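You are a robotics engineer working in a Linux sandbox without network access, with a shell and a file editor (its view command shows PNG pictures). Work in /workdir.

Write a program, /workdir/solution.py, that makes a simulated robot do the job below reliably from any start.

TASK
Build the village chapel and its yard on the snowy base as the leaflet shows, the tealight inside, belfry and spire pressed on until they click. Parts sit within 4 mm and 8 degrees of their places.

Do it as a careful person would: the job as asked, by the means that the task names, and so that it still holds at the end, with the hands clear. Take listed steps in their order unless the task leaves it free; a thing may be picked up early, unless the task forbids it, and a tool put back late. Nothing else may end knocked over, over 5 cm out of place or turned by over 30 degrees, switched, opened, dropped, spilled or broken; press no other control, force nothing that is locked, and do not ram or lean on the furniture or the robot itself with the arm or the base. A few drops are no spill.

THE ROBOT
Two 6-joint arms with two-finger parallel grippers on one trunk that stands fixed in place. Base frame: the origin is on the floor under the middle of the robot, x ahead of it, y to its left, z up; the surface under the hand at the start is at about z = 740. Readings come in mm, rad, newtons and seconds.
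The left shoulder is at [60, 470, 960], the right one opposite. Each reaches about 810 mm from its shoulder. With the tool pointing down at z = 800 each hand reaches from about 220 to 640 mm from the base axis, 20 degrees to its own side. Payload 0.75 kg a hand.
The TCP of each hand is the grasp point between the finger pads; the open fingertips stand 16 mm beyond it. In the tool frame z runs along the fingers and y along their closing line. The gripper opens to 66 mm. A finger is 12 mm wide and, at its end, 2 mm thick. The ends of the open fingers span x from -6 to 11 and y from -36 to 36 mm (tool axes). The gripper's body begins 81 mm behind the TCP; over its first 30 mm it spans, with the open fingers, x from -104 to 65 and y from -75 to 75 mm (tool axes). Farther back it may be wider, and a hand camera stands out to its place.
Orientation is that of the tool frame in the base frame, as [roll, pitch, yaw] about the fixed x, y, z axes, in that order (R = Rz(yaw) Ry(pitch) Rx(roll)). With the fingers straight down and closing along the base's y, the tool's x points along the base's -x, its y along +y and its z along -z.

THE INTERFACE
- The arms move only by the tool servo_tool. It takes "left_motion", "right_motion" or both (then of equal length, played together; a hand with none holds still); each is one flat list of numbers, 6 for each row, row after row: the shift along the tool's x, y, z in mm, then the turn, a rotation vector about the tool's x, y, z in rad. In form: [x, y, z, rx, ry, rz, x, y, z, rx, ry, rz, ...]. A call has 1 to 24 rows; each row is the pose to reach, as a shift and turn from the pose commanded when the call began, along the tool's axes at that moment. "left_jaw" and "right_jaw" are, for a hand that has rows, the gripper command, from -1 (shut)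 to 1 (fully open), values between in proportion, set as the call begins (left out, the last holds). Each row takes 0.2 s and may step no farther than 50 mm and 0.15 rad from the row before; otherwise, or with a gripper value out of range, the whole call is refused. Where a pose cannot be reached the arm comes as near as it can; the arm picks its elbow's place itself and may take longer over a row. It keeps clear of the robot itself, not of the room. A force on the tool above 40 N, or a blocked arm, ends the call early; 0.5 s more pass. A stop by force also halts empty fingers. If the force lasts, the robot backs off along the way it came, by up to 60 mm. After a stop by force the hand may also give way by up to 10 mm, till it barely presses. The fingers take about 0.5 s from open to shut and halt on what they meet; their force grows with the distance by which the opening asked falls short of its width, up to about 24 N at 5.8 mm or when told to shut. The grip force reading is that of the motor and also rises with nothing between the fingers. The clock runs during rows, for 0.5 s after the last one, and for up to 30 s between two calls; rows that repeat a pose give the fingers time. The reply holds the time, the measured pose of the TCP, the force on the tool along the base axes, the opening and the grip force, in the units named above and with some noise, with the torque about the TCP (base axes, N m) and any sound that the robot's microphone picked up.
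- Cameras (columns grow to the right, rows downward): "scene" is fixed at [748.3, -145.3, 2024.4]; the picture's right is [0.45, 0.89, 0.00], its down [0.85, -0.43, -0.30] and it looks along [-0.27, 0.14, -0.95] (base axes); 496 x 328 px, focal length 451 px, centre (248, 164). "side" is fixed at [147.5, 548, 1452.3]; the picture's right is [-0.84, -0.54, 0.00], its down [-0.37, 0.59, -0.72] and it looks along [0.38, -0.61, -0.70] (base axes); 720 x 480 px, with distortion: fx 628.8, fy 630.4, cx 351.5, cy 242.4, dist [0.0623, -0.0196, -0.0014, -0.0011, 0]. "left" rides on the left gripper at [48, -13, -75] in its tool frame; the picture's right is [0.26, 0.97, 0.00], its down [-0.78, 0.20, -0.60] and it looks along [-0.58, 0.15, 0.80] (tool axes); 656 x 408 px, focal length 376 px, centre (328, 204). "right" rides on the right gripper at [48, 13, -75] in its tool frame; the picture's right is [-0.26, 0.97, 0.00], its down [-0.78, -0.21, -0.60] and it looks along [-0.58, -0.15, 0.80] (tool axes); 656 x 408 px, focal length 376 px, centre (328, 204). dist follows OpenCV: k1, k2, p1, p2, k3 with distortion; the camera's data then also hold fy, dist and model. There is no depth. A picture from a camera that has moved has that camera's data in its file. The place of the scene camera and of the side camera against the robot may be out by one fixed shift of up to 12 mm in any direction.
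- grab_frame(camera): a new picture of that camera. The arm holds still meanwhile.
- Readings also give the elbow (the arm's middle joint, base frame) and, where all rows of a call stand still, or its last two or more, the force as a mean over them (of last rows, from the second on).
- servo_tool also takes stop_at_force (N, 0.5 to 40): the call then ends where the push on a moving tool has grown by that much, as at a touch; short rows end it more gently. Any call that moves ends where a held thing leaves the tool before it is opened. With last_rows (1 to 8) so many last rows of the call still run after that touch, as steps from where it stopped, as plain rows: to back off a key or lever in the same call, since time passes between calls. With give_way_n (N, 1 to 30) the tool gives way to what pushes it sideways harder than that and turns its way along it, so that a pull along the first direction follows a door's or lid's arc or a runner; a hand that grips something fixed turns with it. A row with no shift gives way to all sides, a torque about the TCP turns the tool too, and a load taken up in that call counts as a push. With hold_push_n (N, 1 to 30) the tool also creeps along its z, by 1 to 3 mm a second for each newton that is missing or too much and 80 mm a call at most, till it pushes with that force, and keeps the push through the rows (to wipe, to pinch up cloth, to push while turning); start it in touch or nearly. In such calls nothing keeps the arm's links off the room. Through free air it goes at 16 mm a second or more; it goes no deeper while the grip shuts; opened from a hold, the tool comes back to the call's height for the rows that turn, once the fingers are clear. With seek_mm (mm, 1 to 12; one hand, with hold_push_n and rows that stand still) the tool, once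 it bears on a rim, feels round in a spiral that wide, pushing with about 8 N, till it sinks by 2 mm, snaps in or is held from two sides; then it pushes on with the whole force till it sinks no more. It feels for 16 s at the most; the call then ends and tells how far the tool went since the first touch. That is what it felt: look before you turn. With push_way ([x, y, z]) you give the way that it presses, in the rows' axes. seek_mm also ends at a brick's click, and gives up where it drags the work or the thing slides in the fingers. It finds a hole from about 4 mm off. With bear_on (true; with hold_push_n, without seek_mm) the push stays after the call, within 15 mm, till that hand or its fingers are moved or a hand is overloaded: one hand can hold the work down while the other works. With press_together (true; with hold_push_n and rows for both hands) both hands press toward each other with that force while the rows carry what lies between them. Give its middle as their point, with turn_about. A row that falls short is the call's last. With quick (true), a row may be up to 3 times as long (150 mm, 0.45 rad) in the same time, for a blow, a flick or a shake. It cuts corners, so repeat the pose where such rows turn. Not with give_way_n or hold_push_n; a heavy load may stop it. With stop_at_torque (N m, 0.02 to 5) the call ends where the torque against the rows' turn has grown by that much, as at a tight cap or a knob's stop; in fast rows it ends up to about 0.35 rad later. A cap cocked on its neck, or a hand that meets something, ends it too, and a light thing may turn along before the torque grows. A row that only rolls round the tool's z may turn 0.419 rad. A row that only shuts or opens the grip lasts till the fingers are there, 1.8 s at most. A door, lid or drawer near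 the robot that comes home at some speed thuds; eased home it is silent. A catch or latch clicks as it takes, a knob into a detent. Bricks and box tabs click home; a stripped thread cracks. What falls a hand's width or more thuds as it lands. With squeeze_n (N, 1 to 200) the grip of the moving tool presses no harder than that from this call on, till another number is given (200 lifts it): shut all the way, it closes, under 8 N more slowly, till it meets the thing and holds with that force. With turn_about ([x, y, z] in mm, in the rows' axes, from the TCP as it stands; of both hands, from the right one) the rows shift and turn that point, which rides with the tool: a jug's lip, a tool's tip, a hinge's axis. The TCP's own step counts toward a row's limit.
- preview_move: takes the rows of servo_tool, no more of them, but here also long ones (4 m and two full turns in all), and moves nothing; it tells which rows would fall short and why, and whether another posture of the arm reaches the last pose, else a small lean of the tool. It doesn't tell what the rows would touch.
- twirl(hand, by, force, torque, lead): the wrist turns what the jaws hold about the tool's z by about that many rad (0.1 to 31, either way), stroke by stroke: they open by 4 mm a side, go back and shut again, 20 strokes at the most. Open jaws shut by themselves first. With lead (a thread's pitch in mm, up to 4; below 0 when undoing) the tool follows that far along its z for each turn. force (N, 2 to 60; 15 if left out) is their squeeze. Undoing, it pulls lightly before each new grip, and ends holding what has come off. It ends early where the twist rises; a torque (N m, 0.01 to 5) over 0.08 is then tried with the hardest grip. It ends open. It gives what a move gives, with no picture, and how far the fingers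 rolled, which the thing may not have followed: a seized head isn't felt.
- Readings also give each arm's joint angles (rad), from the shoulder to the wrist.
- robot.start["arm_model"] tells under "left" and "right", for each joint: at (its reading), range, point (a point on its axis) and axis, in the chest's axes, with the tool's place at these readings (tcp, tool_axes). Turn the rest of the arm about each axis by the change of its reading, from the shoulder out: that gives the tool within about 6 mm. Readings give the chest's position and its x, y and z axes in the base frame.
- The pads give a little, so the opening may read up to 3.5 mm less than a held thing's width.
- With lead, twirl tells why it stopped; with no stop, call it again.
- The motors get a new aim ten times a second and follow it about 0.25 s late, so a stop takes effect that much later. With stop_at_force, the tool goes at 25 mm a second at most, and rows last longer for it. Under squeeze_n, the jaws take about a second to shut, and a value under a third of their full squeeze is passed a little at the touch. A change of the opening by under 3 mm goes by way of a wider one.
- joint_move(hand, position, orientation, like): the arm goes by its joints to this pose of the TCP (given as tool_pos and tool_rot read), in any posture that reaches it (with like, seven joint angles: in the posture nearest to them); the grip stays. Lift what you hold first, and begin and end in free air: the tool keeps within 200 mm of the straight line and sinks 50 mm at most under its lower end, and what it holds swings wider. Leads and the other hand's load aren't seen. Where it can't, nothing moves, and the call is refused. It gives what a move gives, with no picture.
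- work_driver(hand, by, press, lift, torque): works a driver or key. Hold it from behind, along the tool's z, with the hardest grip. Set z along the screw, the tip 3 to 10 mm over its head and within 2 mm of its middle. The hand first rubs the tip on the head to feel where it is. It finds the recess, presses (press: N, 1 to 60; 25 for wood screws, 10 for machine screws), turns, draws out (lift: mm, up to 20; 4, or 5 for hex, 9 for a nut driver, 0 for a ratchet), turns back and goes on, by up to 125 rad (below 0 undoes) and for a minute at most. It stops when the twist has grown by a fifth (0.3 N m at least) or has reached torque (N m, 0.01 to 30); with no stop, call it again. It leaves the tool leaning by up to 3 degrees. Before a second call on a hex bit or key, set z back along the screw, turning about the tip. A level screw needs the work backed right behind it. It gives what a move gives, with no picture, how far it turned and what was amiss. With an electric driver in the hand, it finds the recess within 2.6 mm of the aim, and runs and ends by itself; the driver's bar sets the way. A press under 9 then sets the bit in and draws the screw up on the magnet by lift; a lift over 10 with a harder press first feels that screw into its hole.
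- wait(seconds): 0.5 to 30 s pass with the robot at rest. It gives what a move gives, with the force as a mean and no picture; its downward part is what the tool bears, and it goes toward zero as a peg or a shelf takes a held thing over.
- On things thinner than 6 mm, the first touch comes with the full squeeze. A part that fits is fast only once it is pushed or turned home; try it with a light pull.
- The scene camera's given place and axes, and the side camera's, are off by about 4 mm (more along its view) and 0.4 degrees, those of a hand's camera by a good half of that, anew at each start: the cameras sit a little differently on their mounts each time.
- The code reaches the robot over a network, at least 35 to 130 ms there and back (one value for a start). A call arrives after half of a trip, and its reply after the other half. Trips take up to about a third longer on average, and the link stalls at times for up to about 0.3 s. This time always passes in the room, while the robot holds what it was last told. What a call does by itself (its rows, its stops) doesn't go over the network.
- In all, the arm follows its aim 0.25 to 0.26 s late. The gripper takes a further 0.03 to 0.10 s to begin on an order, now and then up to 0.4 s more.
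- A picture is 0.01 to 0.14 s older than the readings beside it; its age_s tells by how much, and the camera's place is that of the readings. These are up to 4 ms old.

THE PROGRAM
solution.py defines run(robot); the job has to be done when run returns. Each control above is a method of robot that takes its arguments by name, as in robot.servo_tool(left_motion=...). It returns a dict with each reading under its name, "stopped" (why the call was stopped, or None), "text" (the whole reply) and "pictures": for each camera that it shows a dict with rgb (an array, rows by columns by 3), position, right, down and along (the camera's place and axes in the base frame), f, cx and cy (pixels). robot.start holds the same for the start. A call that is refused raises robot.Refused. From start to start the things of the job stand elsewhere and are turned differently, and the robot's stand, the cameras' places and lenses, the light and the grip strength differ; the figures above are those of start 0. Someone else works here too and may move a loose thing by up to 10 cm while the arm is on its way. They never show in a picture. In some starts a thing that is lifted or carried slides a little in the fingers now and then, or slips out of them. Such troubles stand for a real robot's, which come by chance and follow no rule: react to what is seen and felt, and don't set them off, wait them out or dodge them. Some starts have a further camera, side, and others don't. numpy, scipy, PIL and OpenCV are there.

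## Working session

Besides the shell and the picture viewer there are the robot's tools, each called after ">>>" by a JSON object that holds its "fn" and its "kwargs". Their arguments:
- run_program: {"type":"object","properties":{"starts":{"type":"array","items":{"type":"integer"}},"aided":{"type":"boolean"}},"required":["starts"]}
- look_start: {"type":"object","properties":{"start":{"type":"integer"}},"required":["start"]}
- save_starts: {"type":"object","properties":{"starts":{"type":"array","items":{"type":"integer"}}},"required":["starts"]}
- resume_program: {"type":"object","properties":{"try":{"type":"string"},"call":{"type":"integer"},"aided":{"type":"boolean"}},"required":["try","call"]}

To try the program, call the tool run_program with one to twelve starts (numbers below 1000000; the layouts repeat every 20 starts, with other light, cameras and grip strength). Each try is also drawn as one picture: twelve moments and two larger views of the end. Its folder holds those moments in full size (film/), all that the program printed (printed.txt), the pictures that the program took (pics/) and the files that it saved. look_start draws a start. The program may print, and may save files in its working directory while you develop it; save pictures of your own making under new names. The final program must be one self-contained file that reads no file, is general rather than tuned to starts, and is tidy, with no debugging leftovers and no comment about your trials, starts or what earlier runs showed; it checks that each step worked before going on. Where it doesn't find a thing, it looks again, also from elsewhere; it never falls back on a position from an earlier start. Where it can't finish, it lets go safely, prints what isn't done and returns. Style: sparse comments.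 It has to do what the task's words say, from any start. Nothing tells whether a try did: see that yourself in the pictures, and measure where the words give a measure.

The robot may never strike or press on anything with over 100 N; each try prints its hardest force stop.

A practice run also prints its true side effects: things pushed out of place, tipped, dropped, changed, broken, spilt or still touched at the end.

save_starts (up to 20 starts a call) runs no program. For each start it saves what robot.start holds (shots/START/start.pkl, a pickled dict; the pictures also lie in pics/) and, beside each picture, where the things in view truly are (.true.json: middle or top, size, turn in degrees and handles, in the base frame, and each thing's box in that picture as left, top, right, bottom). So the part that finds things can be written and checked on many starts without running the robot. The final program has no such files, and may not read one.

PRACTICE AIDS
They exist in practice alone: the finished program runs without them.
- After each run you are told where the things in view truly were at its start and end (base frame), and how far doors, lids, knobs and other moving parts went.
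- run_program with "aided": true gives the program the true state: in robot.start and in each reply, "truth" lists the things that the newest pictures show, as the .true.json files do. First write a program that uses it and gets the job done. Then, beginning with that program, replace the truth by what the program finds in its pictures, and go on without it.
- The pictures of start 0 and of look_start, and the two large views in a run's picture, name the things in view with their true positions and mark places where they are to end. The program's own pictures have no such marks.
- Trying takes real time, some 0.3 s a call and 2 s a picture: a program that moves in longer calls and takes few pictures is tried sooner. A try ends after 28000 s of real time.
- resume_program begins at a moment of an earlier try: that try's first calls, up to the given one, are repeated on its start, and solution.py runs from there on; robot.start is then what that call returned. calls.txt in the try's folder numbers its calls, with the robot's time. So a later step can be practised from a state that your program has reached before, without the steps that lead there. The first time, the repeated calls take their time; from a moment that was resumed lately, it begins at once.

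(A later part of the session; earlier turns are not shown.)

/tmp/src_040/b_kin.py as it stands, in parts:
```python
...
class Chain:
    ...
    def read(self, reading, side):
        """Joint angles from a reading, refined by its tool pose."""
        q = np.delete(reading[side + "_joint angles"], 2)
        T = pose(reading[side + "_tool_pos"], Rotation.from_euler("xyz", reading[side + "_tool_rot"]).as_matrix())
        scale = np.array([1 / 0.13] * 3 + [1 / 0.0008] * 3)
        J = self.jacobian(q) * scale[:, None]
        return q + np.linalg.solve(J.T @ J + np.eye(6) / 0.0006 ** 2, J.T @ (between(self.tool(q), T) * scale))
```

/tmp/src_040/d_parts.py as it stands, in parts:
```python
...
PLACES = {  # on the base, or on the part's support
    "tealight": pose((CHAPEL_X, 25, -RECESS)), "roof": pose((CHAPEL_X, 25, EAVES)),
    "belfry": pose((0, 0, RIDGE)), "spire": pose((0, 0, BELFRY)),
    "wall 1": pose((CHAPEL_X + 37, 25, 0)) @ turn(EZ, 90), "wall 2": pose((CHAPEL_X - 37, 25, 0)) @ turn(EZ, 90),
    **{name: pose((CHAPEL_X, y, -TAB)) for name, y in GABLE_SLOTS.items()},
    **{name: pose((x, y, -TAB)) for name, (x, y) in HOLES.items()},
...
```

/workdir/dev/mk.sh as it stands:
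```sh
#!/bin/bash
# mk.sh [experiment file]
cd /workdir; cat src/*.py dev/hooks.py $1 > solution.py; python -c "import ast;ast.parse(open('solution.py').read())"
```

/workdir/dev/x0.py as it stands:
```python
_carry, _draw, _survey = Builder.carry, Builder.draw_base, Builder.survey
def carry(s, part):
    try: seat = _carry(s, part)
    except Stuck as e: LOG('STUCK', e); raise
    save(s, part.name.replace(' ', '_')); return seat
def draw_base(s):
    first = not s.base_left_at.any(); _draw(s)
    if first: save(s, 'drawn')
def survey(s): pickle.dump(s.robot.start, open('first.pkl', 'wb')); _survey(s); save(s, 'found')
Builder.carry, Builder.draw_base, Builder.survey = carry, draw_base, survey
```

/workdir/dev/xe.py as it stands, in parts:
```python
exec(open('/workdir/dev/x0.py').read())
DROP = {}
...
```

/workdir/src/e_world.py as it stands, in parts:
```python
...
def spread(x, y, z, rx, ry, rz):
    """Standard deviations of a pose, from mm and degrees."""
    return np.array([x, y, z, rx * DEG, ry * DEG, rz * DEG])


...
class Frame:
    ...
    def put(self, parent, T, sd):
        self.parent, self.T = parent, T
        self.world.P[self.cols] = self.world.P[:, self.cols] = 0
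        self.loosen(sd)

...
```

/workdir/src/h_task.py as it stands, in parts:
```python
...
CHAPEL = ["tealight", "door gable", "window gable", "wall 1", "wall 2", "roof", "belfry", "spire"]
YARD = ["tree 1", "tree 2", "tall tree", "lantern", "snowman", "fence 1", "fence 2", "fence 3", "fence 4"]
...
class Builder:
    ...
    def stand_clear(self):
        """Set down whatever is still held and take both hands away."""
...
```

```bash
cd /workdir && cat src/f_arm.py; cat src/d_parts.py
```

```text
# ---------------------------------------------------------------- arms

ARM_DOUBT = np.r_[0.02, 0.02, 0.025, 0.05, 0.045, 0.05, 7, 7, 4]
SLACK = spread(0.5, 0.5, 0.5, 0.12, 0.12, 0.12)
SAG = np.array([0, -23.6, -6.0, 0, 0, 0]) / 1000
PLAY = np.array([3.0, 20.5, 7.5, 2.5, 3.5, 4.0]) / 1000
JITTER = spread(0.45, 0.45, 0.45, 0.16, 0.16, 0.16)
OPEN = 66.0


def limb_frame(a, b, side):
    z = (b - a) / norm(b - a)
    return pose(a, np.array([np.cross(side, z), side, z]).T)


class Arm:
    """One arm: where it truly is, and how to bring it somewhere in spite of its friction."""

    def __init__(self, world, robot, side):
        self.world, self.robot, self.side, self.chain = world, robot, side, Chain(side)
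        world.arms[side] = self
        self.cols = world.allot(self, 15)
        self.error = np.zeros(15)  # joint offsets, shift of the shoulder, slack at the tool
        world.P[self.cols, self.cols] = np.diag(np.r_[ARM_DOUBT, SLACK] ** 2)
        mount = turn(EZ, 15 * self.chain.sign) @ pose((50, 0, -75)) @ turn(EY, -37) @ turn(EZ, 90)
        self.camera = Frame(world, "camera", self, mount, spread(2.2, 2.2, 2.2, 0.25, 0.25, 0.25))
        self.fingers, self.palm = [Finger(self, 1), Finger(self, -1)], palm_hulls(self.chain.sign)
        self.clouds = [np.vstack([h.cloud(step) for h, step in hulls]) for hulls in (
            zip(FINGERS[0], (4.5, 8)), [(h, 14) for h in self.palm], [(LIMBS[0], 35)], [(LIMBS[1], 25)])]
        self.q = self.chain.read(robot.start, side)
        self.command, self.grip, self.caution = self.q.copy(), None, 45
        self.friction = np.r_[SAG, PLAY]  # middles and half widths of the joints' dead bands
        self.friction_doubt = np.diag(np.r_[0.002, 0.008, 0.008, 0.002, 0.003, 0.002, 0.2 * PLAY] ** 2)
        self.sample = Picture(robot.start["pictures"][side])
        self.note(robot.start)

    def known(self):
        return True

    def state(self):
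        return self.error

    def correct(self, state, d):
        self.error, self.now = state + d, None

    def pose(self, q=None):
        if q is not None:
            return pose(self.error[6:9]) @ nudge(self.chain.tool(q + self.error[:6]), self.error[9:])
        if self.now is None:
            self.now = self.pose(self.q)
        return self.now

    def jacobian(self):
        J = np.zeros((6, len(self.world.P)))
        J[:, self.cols] = np.c_[self.chain.jacobian(self.q + self.error[:6]),
                                np.vstack([self.pose()[:3, :3].T, np.zeros((3, 3))]), np.eye(6)]
        return J

    def solve(self, T, near=None):
        """The readings at which the tool is truly at T, or None."""
        q = self.chain.solve(pose(-self.error[6:9]) @ T @ inv(nudge(np.eye(4), self.error[9:])), near)
        if q is None:
            return None
        within = np.clip(q - self.error[:6], Q_LOW, Q_HIGH)
        return within if norm(within + self.error[:6] - q) < 0.012 else None

    def links(self, q):
        _, points, axes = self.chain.joints(q + self.error[:6])
        points = points + self.error[6:9]
        return limb_frame(points[1], points[2], axes[1]), limb_frame(points[2], points[4], axes[2])

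    def limbs(self):
        return [(self.palm, self.pose())] + [([h], T) for h, T in zip(LIMBS, self.links(self.q))]

    def other(self):
        return self.world.arms[SIDES[self.side == "left"]]

    def note(self, reading):
        q = self.chain.read(reading, self.side)
        keep = min(0.975, np.exp(-norm(q - self.q) / 0.5))
        k = slice(self.cols.start + 9, self.cols.stop)
        self.world.P[k] *= keep
        self.world.P[:, k] *= keep
        self.world.P[k, k] += np.diag((1 - keep ** 2) * SLACK ** 2)
        self.error = self.error * np.r_[np.ones(9), np.full(6, keep)]
        self.q, self.now = q, None
        self.gap = reading[self.side + "_finger_gap"]

    def heard(self, reply):
        for arm in self.world.arms.values():
            arm.note(reply)
        self.reply = reply
        self.world.sounds += str(reply.get("heard", ""))

    def anchor(self):
        """Make the commanded pose a known one."""
        command = self.pushed(self.q)
        T = self.chain.tool(command)
        try:
            self.heard(self.robot.joint_move(hand=self.side, position=T[:3, 3].tolist(),
                                             orientation=Rotation.from_matrix(T[:3, :3]).as_euler("xyz").tolist(),
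                                             like=np.insert(self.q, 2, 0).tolist()))
            self.command = command
        except self.robot.Refused:
            self.ease()

    def send(self, commands, jaw=None, **options):
        """Command these joint angles in turn; False if the robot stopped short."""
        rows = []
        for a, b in zip([self.command] + commands, commands):
            pace = np.array([self.chain.jacobian(a + (b - a) * s) @ (b - a) for s in np.linspace(0, 1, 5)])
            n = int(max(norm(pace[:, :3]).max() / 45, norm(pace[:, 3:]).max() / 0.13, abs(b - a).max() / 0.2)) + 1
            rows += [a + (b - a) * (i + 1) / n for i in range(n)]
        if jaw is not None:
            options[self.side + "_jaw"] = float(np.clip(jaw / 33 - 1, -1, 1))
        for i in range(0, len(rows), 24):
            T = self.chain.tool(self.command)
            motion = np.ravel([between(T, self.chain.tool(q)) for q in rows[i:i + 24]])
            self.heard(self.robot.servo_tool(**{self.side + "_motion": motion.tolist()}, **options))
            self.command = rows[i:i + 24][-1]
            if self.reply["stopped"]:
                self.command = self.q.copy()
                self.friction_doubt[:6, :6] += np.eye(6) * 0.01 ** 2
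                return False
        return True

    def pushed(self, q, ways=0):
        """The command that brings the joints to q as they turn these ways; the shoulder's band grows with the reach."""
        reach = norm(self.chain.joints(q)[1][4, :2] - self.chain.shoulder[:2]) - 450
        middle, half = self.friction.reshape(2, 6) + np.outer([-0.062, 0.028], np.eye(6)[1]) * reach / 1000
        return q + middle + ways * half

    def jitter(self):
        """Covariance of the scatter in the motors' aims."""
        A = np.linalg.pinv(self.chain.jacobian(self.q)) * JITTER
        return A @ A.T + np.eye(6) * 0.0007 ** 2

    def aims(self, path):
        """Commands that take the joints along a path, and how far each turns in its last direction."""
        least, last, run, commands = 0.4 * np.sqrt(np.diag(self.jitter())), self.q, np.zeros(6), []
        for q in path:
            turns = abs(q - last) > least
            run = np.where(turns, q - last + run * (run * (q - last) > 0), run)
            last = np.where(turns, q, last)
            commands.append(self.pushed(q, np.sign(run)))
        return commands, run

    def follow(self, path, free=True, **options):
        before, (commands, run) = self.q, self.aims(path)
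        if not self.send(commands + commands[-1:], **options):
            return False
        moved = min(norm(self.q - before), 0.6)
        self.friction_doubt[:6, :6] += np.diag((0.0002 + moved * np.array([2, 9, 12, 3, 4, 3]) / 1000) ** 2)
        self.friction_doubt[:6, :6] += 0.02 * self.jitter()
        k = np.flatnonzero(abs(run) > 1.3 * np.sqrt(np.diag(self.jitter())))
        if free and len(k):
            H, P = np.c_[np.eye(6), np.diag(np.sign(run))][k], self.friction_doubt
            gain = P @ H.T @ np.linalg.inv(H @ P @ H.T + self.jitter()[np.ix_(k, k)])
            self.friction = self.friction + gain @ (path[-1] - self.q)[k]
            self.friction[6:] = np.clip(self.friction[6:], 0.3 * PLAY, 1.8 * PLAY)
            self.friction_doubt = P - gain @ H @ P
        return True

    def line(self, T, step, start=None):
        """Readings along the straight way to T, or None."""
        start = self.pose() if start is None else start
        d = between(start, T)
        n = int(max(norm(d[:3]) / step, norm(d[3:]) / (step / 250))) + 1
        path = [self.q]
        for i in range(n):
            path.append(self.solve(nudge(start, d * (i + 1) / n), path[-1]))
            if path[-1] is None:
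                return None
        return path[1:]

    def slide(self, T, step=12, **options):
        path = self.line(T, step)
        return path is not None and self.follow(path, **options)

    def settle(self, T, within=0.7, tries=3, point=np.zeros(3)):
        """Bring the tool to T, till a point of it is that near to where it should be."""
        for _ in range(tries):
            d = between(self.pose(), T)
            if norm(d[:3] + np.cross(d[3:], point)) < within and norm(d[3:]) < within / 80:
                return True
            if not self.slide(T):
                return False
        return True

    def ease(self):
        """Stop pushing."""
        return self.send([self.pushed(self.q)] * 2)

    def set_jaw(self, gap, **options):
        return self.send([self.pushed(self.q)] * 4, jaw=gap, **options)

    def picture(self):
        reply = self.robot.grab_frame(camera=self.side)
        self.world.sounds += str(reply.get("heard", ""))
        return Picture(reply["pictures"][self.side])


# ---------------------------------------------------------------- the kit
# Parts have z = 0 at their lowest point; the base, rack and strip have it at their top.

CHAPEL_X, TAB = -20, 10
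GABLE_SLOTS = {"door gable": -12, "window gable": 62}
FENCE_SLOTS = [(-113, -42, 90), (-72, -82, 0), (40, -82, 0), (113, -42, 90)]
HOLES = {"tree 1": (-106, 65), "tree 2": (96, 16), "tall tree": (80, 68), "lantern": (-72, -46), "snowman": (50, -40)}
RACKED = ["fence 1", "fence 2", "fence 3", "fence 4", "wall 1", "wall 2", "door gable", "window gable"]
LINED_UP = ["snowman", "tree 1", "tree 2", "lantern", "tall tree"]
RECESS, EAVES, RIDGE, BELFRY = 11.0, 44.8, 76.5, 32.1
TOP, BOTH = (1,), (0, 1)


def base_shape():
    marks = [(rect(CHAPEL_X, y, 50.6, 5.6), HOLE, TOP) for y in GABLE_SLOTS.values()]
    marks += [(rect(x, y, *((4.6, 56.6) if a else (56.6, 4.6))), HOLE, TOP) for x, y, a in FENCE_SLOTS]
    marks += [(disc(x, y, 3.1, 12), HOLE, TOP) for x, y in HOLES.values()]
    marks += [(rect(CHAPEL_X, -31 - 18 * i, 26, 14), STONE, TOP) for i in range(4)]
    marks += [(disc(CHAPEL_X, 25, 18.3, 32), SHADE, TOP)]
    return ([Prism(rect(0, 0, 250, 190), -14.7, 0, SNOW, marks=marks, side=SHADE, step=6),
             Prism(rect(0, 0, 254, 194), -20, -14.7, WOOD, step=12)], [block((-127, 127), (-97, 97), (-20, 0))])


def board_shape(w, h):
    return [Prism(rect(0, 0, w, h), -16.4, 0, WOOD, step=6)], [block((-w / 2, w / 2), (-h / 2, h / 2), (-16.4, 0))]


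def leaflet_shape():
    lean = turn(EX, 60)
    return ([Prism(rect(0, 152, 420, 297), -2, 0, PAPER, lean, step=10)],
            [np.maximum(apply(lean, block((-215, 215), (0, 305), (-20, 2))), [-215, -5, 0])])


def plate(poly, half, paint, marks=(), more=()):
    return ([Prism(poly, -half, half, paint, UPRIGHT, marks), *more],
            [np.array([(x, y, z) for x, z in poly for y in (-half, half)], float)])


def gable_shape(marks):
    return plate(mirrored([(25, 0), (25, TAB), (50, TAB), (50, 65.2), (40.3, 74.8), (40.3, 42.1), (34, 42.1),
                           (34, 81.2), (0, 115.2)]), 2.5, BLUE, marks)


def window(y, r):
    return [(disc(0, y, r, 20), WHITE, BOTH), (disc(0, y, r - 2.2, 20), GOLD, BOTH)]


def wall_shape():
    marks = [(arch(x, 13.6 + t, 46.1 - t, 9.7 - t), paint, BOTH) for x in (-16, 16) for t, paint in ((0, WHITE), (2.2, GOLD))]
    return plate(mirrored([(34, 0), (34, 32.7), (40.2, 32.7), (40.2, 0), (50, 0), (50, 63.7)]), 2.5, BLUE, marks)


def fence_shape():
    poly = [(-28, 0), (28, 0)]
    for x in (24, 12, 0, -12, -24):
        poly += [(x + 4, 13)] * (x < 24) + [(x + 4, 36.7), (x, 41.6), (x - 4, 36.7)] + [(x - 4, 13)] * (x > -24)
    return plate(poly, 2, WHITE, more=[Prism(rect(0, 29.3, 50, 4.6), -1.7, 1.7, WHITE, UPRIGHT)])


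def peg(z, height):
    return [(3.8, z, WOOD), (3.8, z + height - 2.6, WOOD), (2.8, z + height, WOOD), (0, z + height, WOOD)]


def roof_shape():
    slabs = mirrored([(0, 60.2), (61, 0), (63.9, 3.3), (0, 67)])
    ridge = mirrored([(0, 64.3), (7.6, 61.1), (7.6, RIDGE)])
    return ([Prism(slabs, -56, 56, SNOW, UPRIGHT, step=4), Prism(ridge, -55.5, 55.5, RED, UPRIGHT), Lathe(peg(RIDGE, 12.5))],
            [np.array([(x, y, z) for x, z in poly for y in (-56, 56)], float) for poly in (slabs, ridge)]
            + [rounded((4, RIDGE), (4, RIDGE + 12.5))])


def belfry_shape():
    windows = [Prism(arch(0, 12.2, 27.9, 3.5), 13.4, 14.15, BLUE, turn(EZ, a) @ UPRIGHT) for a in range(0, 360, 60)]
    return ([Lathe([(0, 0, WAX), (14, 0, WAX), (14, BELFRY, WHITE)] + peg(BELFRY, 10))] + windows,
            [rounded((14, 0), (14, BELFRY)), rounded((4, BELFRY), (4, BELFRY + 11))])


def figure(stem, paint, rows, *hulls):
    return [Lathe([(0, 0, stem), (2.75, 0, stem), (2.75, TAB, paint)] + rows)], [rounded(*rows) for rows in hulls]


def tree_shape(paint, low, r, z, top):
    rows = [(7.3, TAB, WOOD), (7.3, 17, paint), (low, 19.5, paint), (r, z, paint), (1.9, top, paint), (0, top, paint)]
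    return figure(WOOD, WOOD, rows, [(3, 0), (r, 20), (r, z), (2, top)])


def ball(r, z, a0, a1, n):
    return [(r * np.cos(a), z + r * np.sin(a), WHITE) for a in np.linspace(a0, a1, n) * DEG]


SHAPES = {
    "base": base_shape(), "rack": board_shape(116, 311), "strip": board_shape(280, 40), "leaflet": leaflet_shape(),
    "door gable": gable_shape([(arch(0, TAB, 60.4, 15.2), WHITE, BOTH), (arch(0, TAB, 57, 12), RED, BOTH)] + window(80.2, 10.2)),
    "window gable": gable_shape(window(60.1, 19.3)),
    "wall": wall_shape(), "fence": fence_shape(), "roof": roof_shape(), "belfry": belfry_shape(),
    "tealight": ([Lathe([(0, 0, WAX), (17.9, 0, WAX), (17.9, 23.2, WHITE), (2.5, 23.2, GOLD), (4.5, 29, GOLD),
                         (0.8, 42, GOLD), (0, 42, GOLD)])], [rounded((18, 0), (18, 24)), rounded((4.5, 24), (3, 42))]),
    "spire": ([Lathe([(0, 0, GOLD), (15.9, 0, GOLD), (15.9, 11.2, GOLD), (5.9, 28.1, GOLD), (0.6, 54, GOLD), (0, 54, GOLD)])],
              [rounded((15.7, 0), (15.7, 11.7), (5.8, 29)), rounded((5.8, 29), (1, 55))]),
    "lantern": figure(BLACK, BLACK, [(6.4, TAB, BLACK), (6.4, 15.9, BLACK), (2.4, 23.4, BLACK), (2.4, 64.1, GOLD),
                                     (6.6, 64.1, GOLD), (8.4, 77.9, BLACK), (8.5, 77.9, BLACK), (0.3, 87.4, BLACK)],
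                      [(3, 0), (6.4, 10), (6.4, 16), (3, 64)], [(6.6, 64), (8.5, 78), (1, 87.4)]),
    "snowman": figure(WOOD, WHITE, ball(13.4, 23.6, -66, 52, 8)[:-1] + [(8.9, 34.2, RED), (8.9, 37.2, RED)]
                      + ball(9.5, 42.3, -30, 40, 5)[:-1] + [(6.5, 49.4, BLACK), (8.7, 49.4, BLACK), (8.7, 50.6, BLACK),
                                                           (5.7, 50.6, BLACK), (5.7, 60.4, BLACK), (0, 60.4, BLACK)],
                      [(3, 0), (13.4, 20), (13.4, 27), (9, 36)], [(9, 36), (9.5, 42), (8.7, 51)], [(5.7, 51), (5.7, 60.4)]),
    "tree": tree_shape(GREEN, 11.2, 15.9, 25.6, 70), "tall tree": tree_shape(TINSEL, 14.6, 18.1, 26.5, 100),
}


def kind(name):
    return name.rstrip(" 1234")


def finger_hulls():
    blade = np.vstack([block((-0.7, 8.3), (0, 1.5), (15, 15)), block((-24.3, 20.7), (6, 23.9), (-40, -40))])
    knuckle = [(18.8 + x, y, z - 52.2) for x, z in disc(0, 0, 10.6, 8) for y in (5.7, 25.6)]
    knuckle = np.vstack([knuckle, block((-25.5, 18.5), (5.7, 24), (-64, -40)), block((-18, 20), (-1, 20), (-81, -70))])
    return [[Hull(blade * [1, s, 1], FINGER, traced=-20), Hull(knuckle * [1, s, 1], HIDDEN)] for s in (1, -1)]


def palm_hulls(sign):
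    bracket = [(x, y, z) for x, z in ((-101, -97), (-113, -120), (-70, -144), (-57, -120), (-30, -142), (-30, -124))
               for y in (-24, 24)]
    return [Hull(points, HIDDEN) for points in (block((-26, 36), (-75, 75), (-110, -81)), np.array(bracket, float),
                                                block((-34, 34), (-32, 32), (-220, -105)),
                                                block((47, 65), (4 * sign, 25 * sign), (-92, -77)))]


FINGERS = finger_hulls()
LIMBS = [Hull(block((-42, 42), (-42, 42), (-30, UPPER + 30)), HIDDEN), Hull(block((-34, 34), (-38, 38), (-30, FORE + 20)), HIDDEN)]
FURNITURE = [Hull(block((230, 1000), (-900, 900), (600, TABLE_Z))), Hull(block((-300, 185), (-700, 700), (600, 840))),
             Hull(block((500, 1000), (-900, -430), (600, 900)))]

STORES = {**{name: ("rack", pose((0, 39 * i - 136.5, -10.3))) for i, name in enumerate(RACKED)},
          **{name: ("strip", pose((60 * i - 120, 0, -10.3))) for i, name in enumerate(LINED_UP)}}
SUPPORTS = {"belfry": "roof", "spire": "belfry"}
PLACES = {  # on the base, or on the part's support
    "tealight": pose((CHAPEL_X, 25, -RECESS)), "roof": pose((CHAPEL_X, 25, EAVES)),
    "belfry": pose((0, 0, RIDGE)), "spire": pose((0, 0, BELFRY)),
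    "wall 1": pose((CHAPEL_X + 37, 25, 0)) @ turn(EZ, 90), "wall 2": pose((CHAPEL_X - 37, 25, 0)) @ turn(EZ, 90),
    **{name: pose((CHAPEL_X, y, -TAB)) for name, y in GABLE_SLOTS.items()},
    **{name: pose((x, y, -TAB)) for name, (x, y) in HOLES.items()},
    **{f"fence {4 - i}": pose((x, y, -TAB)) @ turn(EZ, a) for i, (x, y, a) in enumerate(FENCE_SLOTS)},
}
```

```bash
cd /workdir && sed -n 43,70p runs/051_start92/log.txt | cut -c1-230; tail -12 runs/040_start82/calls.txt | cut -c1-160
cat > dev/x50.py <<'EOF'
exec(open('/workdir/dev/x0.py').read())
def dev(robot):
    pics = {c: robot.grab_frame(camera=c)['pictures'][c] for c in ('scene', 'left', 'right')}
    st = dict(robot.wait(seconds=0.5)); st['pictures'] = pics; robot.start = st
    b = Builder(robot); b.survey()
    b.world['tealight'].put(b.base, PLACES['tealight'], spread(1, 1, 1, 1, 1, 1))
    try:
        for name in CHAPEL[1:] + YARD: b.carry(b.world[name])
    except Stuck as e: print(e)
    b.stand_clear()
EOF
sh dev/mk.sh dev/x50.py
```

```text
[25 45s] saved found
[25 71s] DRAW [481.29 -37.04 759.98] [-16.85  14.14   0.  ] ('right', array([-20. ,  -1.1,  -0.5]), 15, array([-16.85,  14.14,   0.  ]))
[26 76s]   move right True at [482.8 -21.2 804.9] miss [-0.14  1.09  0.98] dq [ 1. -1. -1.  2. -2.  0.] F [-5.6 -6.3  0.5] gap 18.0
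[27 76s]   view 27_0 right base:217/219 |u| 1.4 moved [-0.24 -0.32  0.25 -0.16 -0.21  0.12]
[28 77s]   move right True at [480.2 -24.3 776.3] miss [-2.7  -2.17 -4.66] dq [ 1.  3.  8. -2.  4.  3.] F [-5.5 -5.1  2.2] gap 18.0
[29 77s]   move right True at [483.5 -22.6 779.2] miss [ 0.57 -0.5   1.24] dq [-2. -2. -1.  3.  2. -2.] F [-4.  -3.8 -0.6] gap 18.0
[30 78s]   move right True at [485.6 -20.5 775. ] miss [2.69 1.66 6.  ] dq [-2. -8. -2.  2. -5.  1.] F [ 1.4 -0.2 11.5] gap 18.3
[31 79s]   view 31_0 right base:130/142 |u| 1.2 moved [-0.38  0.08 -0.13 -0.05 -0.08  0.02]
[32 79s]   move right True at [485.3 -20.5 775.2] miss [2.31 1.43 6.2 ] dq [ -2.  -4. -12.   3.   7.  -3.] F [-4.4 -5.7  4.9] gap 17.8
[33 79s]   move right True at [485.4 -20.6 775.1] miss [2.44 1.39 6.14] dq [ -2.  -3. -12.   3.   7.  -3.] F [ 2.7  1.5 11.1] gap 18.0
[36 81s]   move right True at [484.7 -20.3 815.1] miss [ 0.53 -0.24 -0.47] dq [-1.  3. -4. -1.  2. -3.] F [ 1.7  0.9 -2.2] gap 18.0
[37 83s]   move right True at [458.5  -1.1 814.2] miss [-0.96  0.32 -1.07] dq [ 0.  0.  3.  4. -2.  1.] F [ 4.9  6.4 -0.9] gap 65.7
[38 83s]   view 38_0 right base:214/215 |u| 0.6 moved [-0.15  0.46  0.14 -0.06 -0.07 -0.07]
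[38 84s] DRAW [481.8  -36.59 760.  ] [-17.36  13.69  -0.02] ('right', array([-20. ,  -1.1,  -0.5]), 15, array([-17.36,  13.69,  -0.02]))
[39 84s]   move right True at [483.9 -21.5 804.5] miss [0.4  0.36 0.48] dq [-1.  3. -8.  1.  5. -4.] F [-7.5 -7.2  0.6] gap 18.4
[40 85s]   view 40_0 right base:218/220 |u| 0.7 moved [-0.21 -0.03  0.13 -0.03 -0.08  0.13]
[41 86s]   move right True at [482.1 -22.6 780.5] miss [-1.39 -0.92 -0.45] dq [ 1. -8. 16. -0. -7.  1.] F [0.5 2.3 1.3] gap 18.4
[42 86s]   move right True at [482.8 -22.4 776.5] miss [-0.69 -0.71 -1.45] dq [ 0.  0.  4. -1. -1. -1.] F [-5.7 -6.1  1. ] gap 18.4
[43 86s]   move right True at [485.  -20.4 781. ] miss [1.49 1.3  3.05] dq [ -0.   0. -10.   1.   3.  -1.] F [-4.3 -4.2 -0.2] gap 18.4
[44 87s]   move right True at [483.6 -22.3 768.6] miss [ 0.12 -0.57 -0.36] dq [ -0.  -7.  15.  -0. -13.  -2.] F [1.9 2.2 2.8] gap 18.3
[45 88s]   view 45_0 right base:132/141 |u| 0.7 moved [-0.    0.05  0.08 -0.06 -0.01  0.1 ]
[47 90s]   move right True at [469.3 -12.9 768.7] miss [ 3.6  -3.94  0.22] dq [ -5.  -2.   3. -12.   0.   1.] F [ 0.7 -0.7 -3.5] gap 15.4
[48 90s]   move right True at [467.4 -11.5 768.6] miss [ 4.62 -5.67  0.12] dq [-9. -3.  4. -8.  3. -6.] F [-3.6 -8.6  3.2] gap 15.4
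[49 91s]   move right True at [467.5  -9.9 768.9] miss [ 5.53 -5.54  0.43] dq [-11.  -0.  -2.  -8.   6.  -5.] F [-2.  -6.8  3.2] gap 15.4
[52 93s]   move right True at [468.1 -10.  810.7] miss [ 1.2  -0.02  1.21] dq [ 0.  2. -9. -6.  5.  0.] F [-0.9 -0.6 -2.1] gap 18.3
[53 95s]   move right True at [444.9  11.7 816. ] miss [0.43 0.17 0.59] dq [-1.  3. -7.  1.  5. -2.] F [-1.3 -1.7  1.9] gap 66.0
[54 96s]   view 54_0 right base:220/220 |u| 1.0 moved [ 1.36 -1.43  0.29 -0.08 -0.07 -0.36]
[54 96s] saved drawn
58 121.6 s grab_frame
59 123.4 s servo_tool
60 124.6 s servo_tool
61 125.6 s servo_tool
62 125.6 s grab_frame
63 125.7 s grab_frame
64 128.2 s servo_tool
65 129.7 s servo_tool
66 129.8 s grab_frame
67 130.1 s grab_frame
68 134.3 s servo_tool
69 139.8 s servo_tool
```

>>> {"fn": "resume_program", "kwargs": {"try": "040_start82", "call": 69}}

```text
start 82: the program ran to its end; ended at 1099 s after 633 calls; force stops 0; side effects: none; picture: runs/052_start82/film.png
truly, at the start (base frame, mm): snowy base middle [489.0, -20.0, 750.0], turned -101.0 degrees; battery tealight middle [331.0, -274.0, 761.0], turned -85.0 degrees; door gable middle [548.0, 204.0, 804.0], turned -90.0 degrees; window gable middle [587.0, 204.0, 804.0], turned -90.0 degrees; chapel wall middle [470.0, 204.0, 778.0], turned -90.0 degrees; chapel wall middle [509.0, 204.0, 778.0], turned -90.0 degrees; snowy roof middle [573.0, -248.0, 784.0], turned -90.0 degrees; picket fence middle [314.0, 203.0, 766.0], turned -90.0 degrees; picket fence middle [353.0, 203.0, 766.0], turned -90.0 degrees; picket fence middle [392.0, 203.0, 766.0], turned -90.0 degrees; picket fence middle [431.0, 204.0, 766.0], turned -90.0 degrees; snowman middle [326.0, 87.0, 776.0], turned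 -96.0 degrees; brush tree middle [320.0, 27.0, 781.0], turned -96.0 degrees; brush tree middle [314.0, -33.0, 781.0], turned -96.0 degrees; street lantern middle [308.0, -93.0, 790.0], turned -96.0 degrees; tall brush tree middle [301.0, -152.0, 796.0], turned -96.0 degrees
truly, at the end (base frame, mm): snowy base middle [467.0, 1.0, 750.0], turned -100.0 degrees; battery tealight middle [494.0, 17.0, 770.0], turned -153.0 degrees; door gable middle [459.0, 23.0, 807.0], turned -100.0 degrees; window gable middle [532.0, 10.0, 807.0], turned -100.0 degrees; chapel wall middle [489.0, -20.0, 792.0], turned -10.0 degrees; chapel wall middle [502.0, 52.0, 792.0], turned -10.0 degrees; snowy roof middle [496.0, 16.0, 850.0], turned -100.0 degrees; picket fence middle [406.0, -102.0, 769.0], turned 170.0 degrees; picket fence middle [379.0, -24.0, 769.0], turned 80.0 degrees; picket fence middle [399.0, 87.0, 769.0], turned -100.0 degrees; picket fence middle [446.0, 121.0, 769.0], turned -10.0 degrees; snowman middle [419.0, -41.0, 779.0], turned -100.0 degrees; brush tree middle [550.0, 94.0, 784.0], turned -100.0 degrees; brush tree middle [466.0, -96.0, 784.0], turned 80.0 degrees; street lantern middle [434.0, 80.0, 793.0], turned -25.0 degrees; tall brush tree middle [519.0, -89.0, 799.0], turned -100.0 degrees
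```

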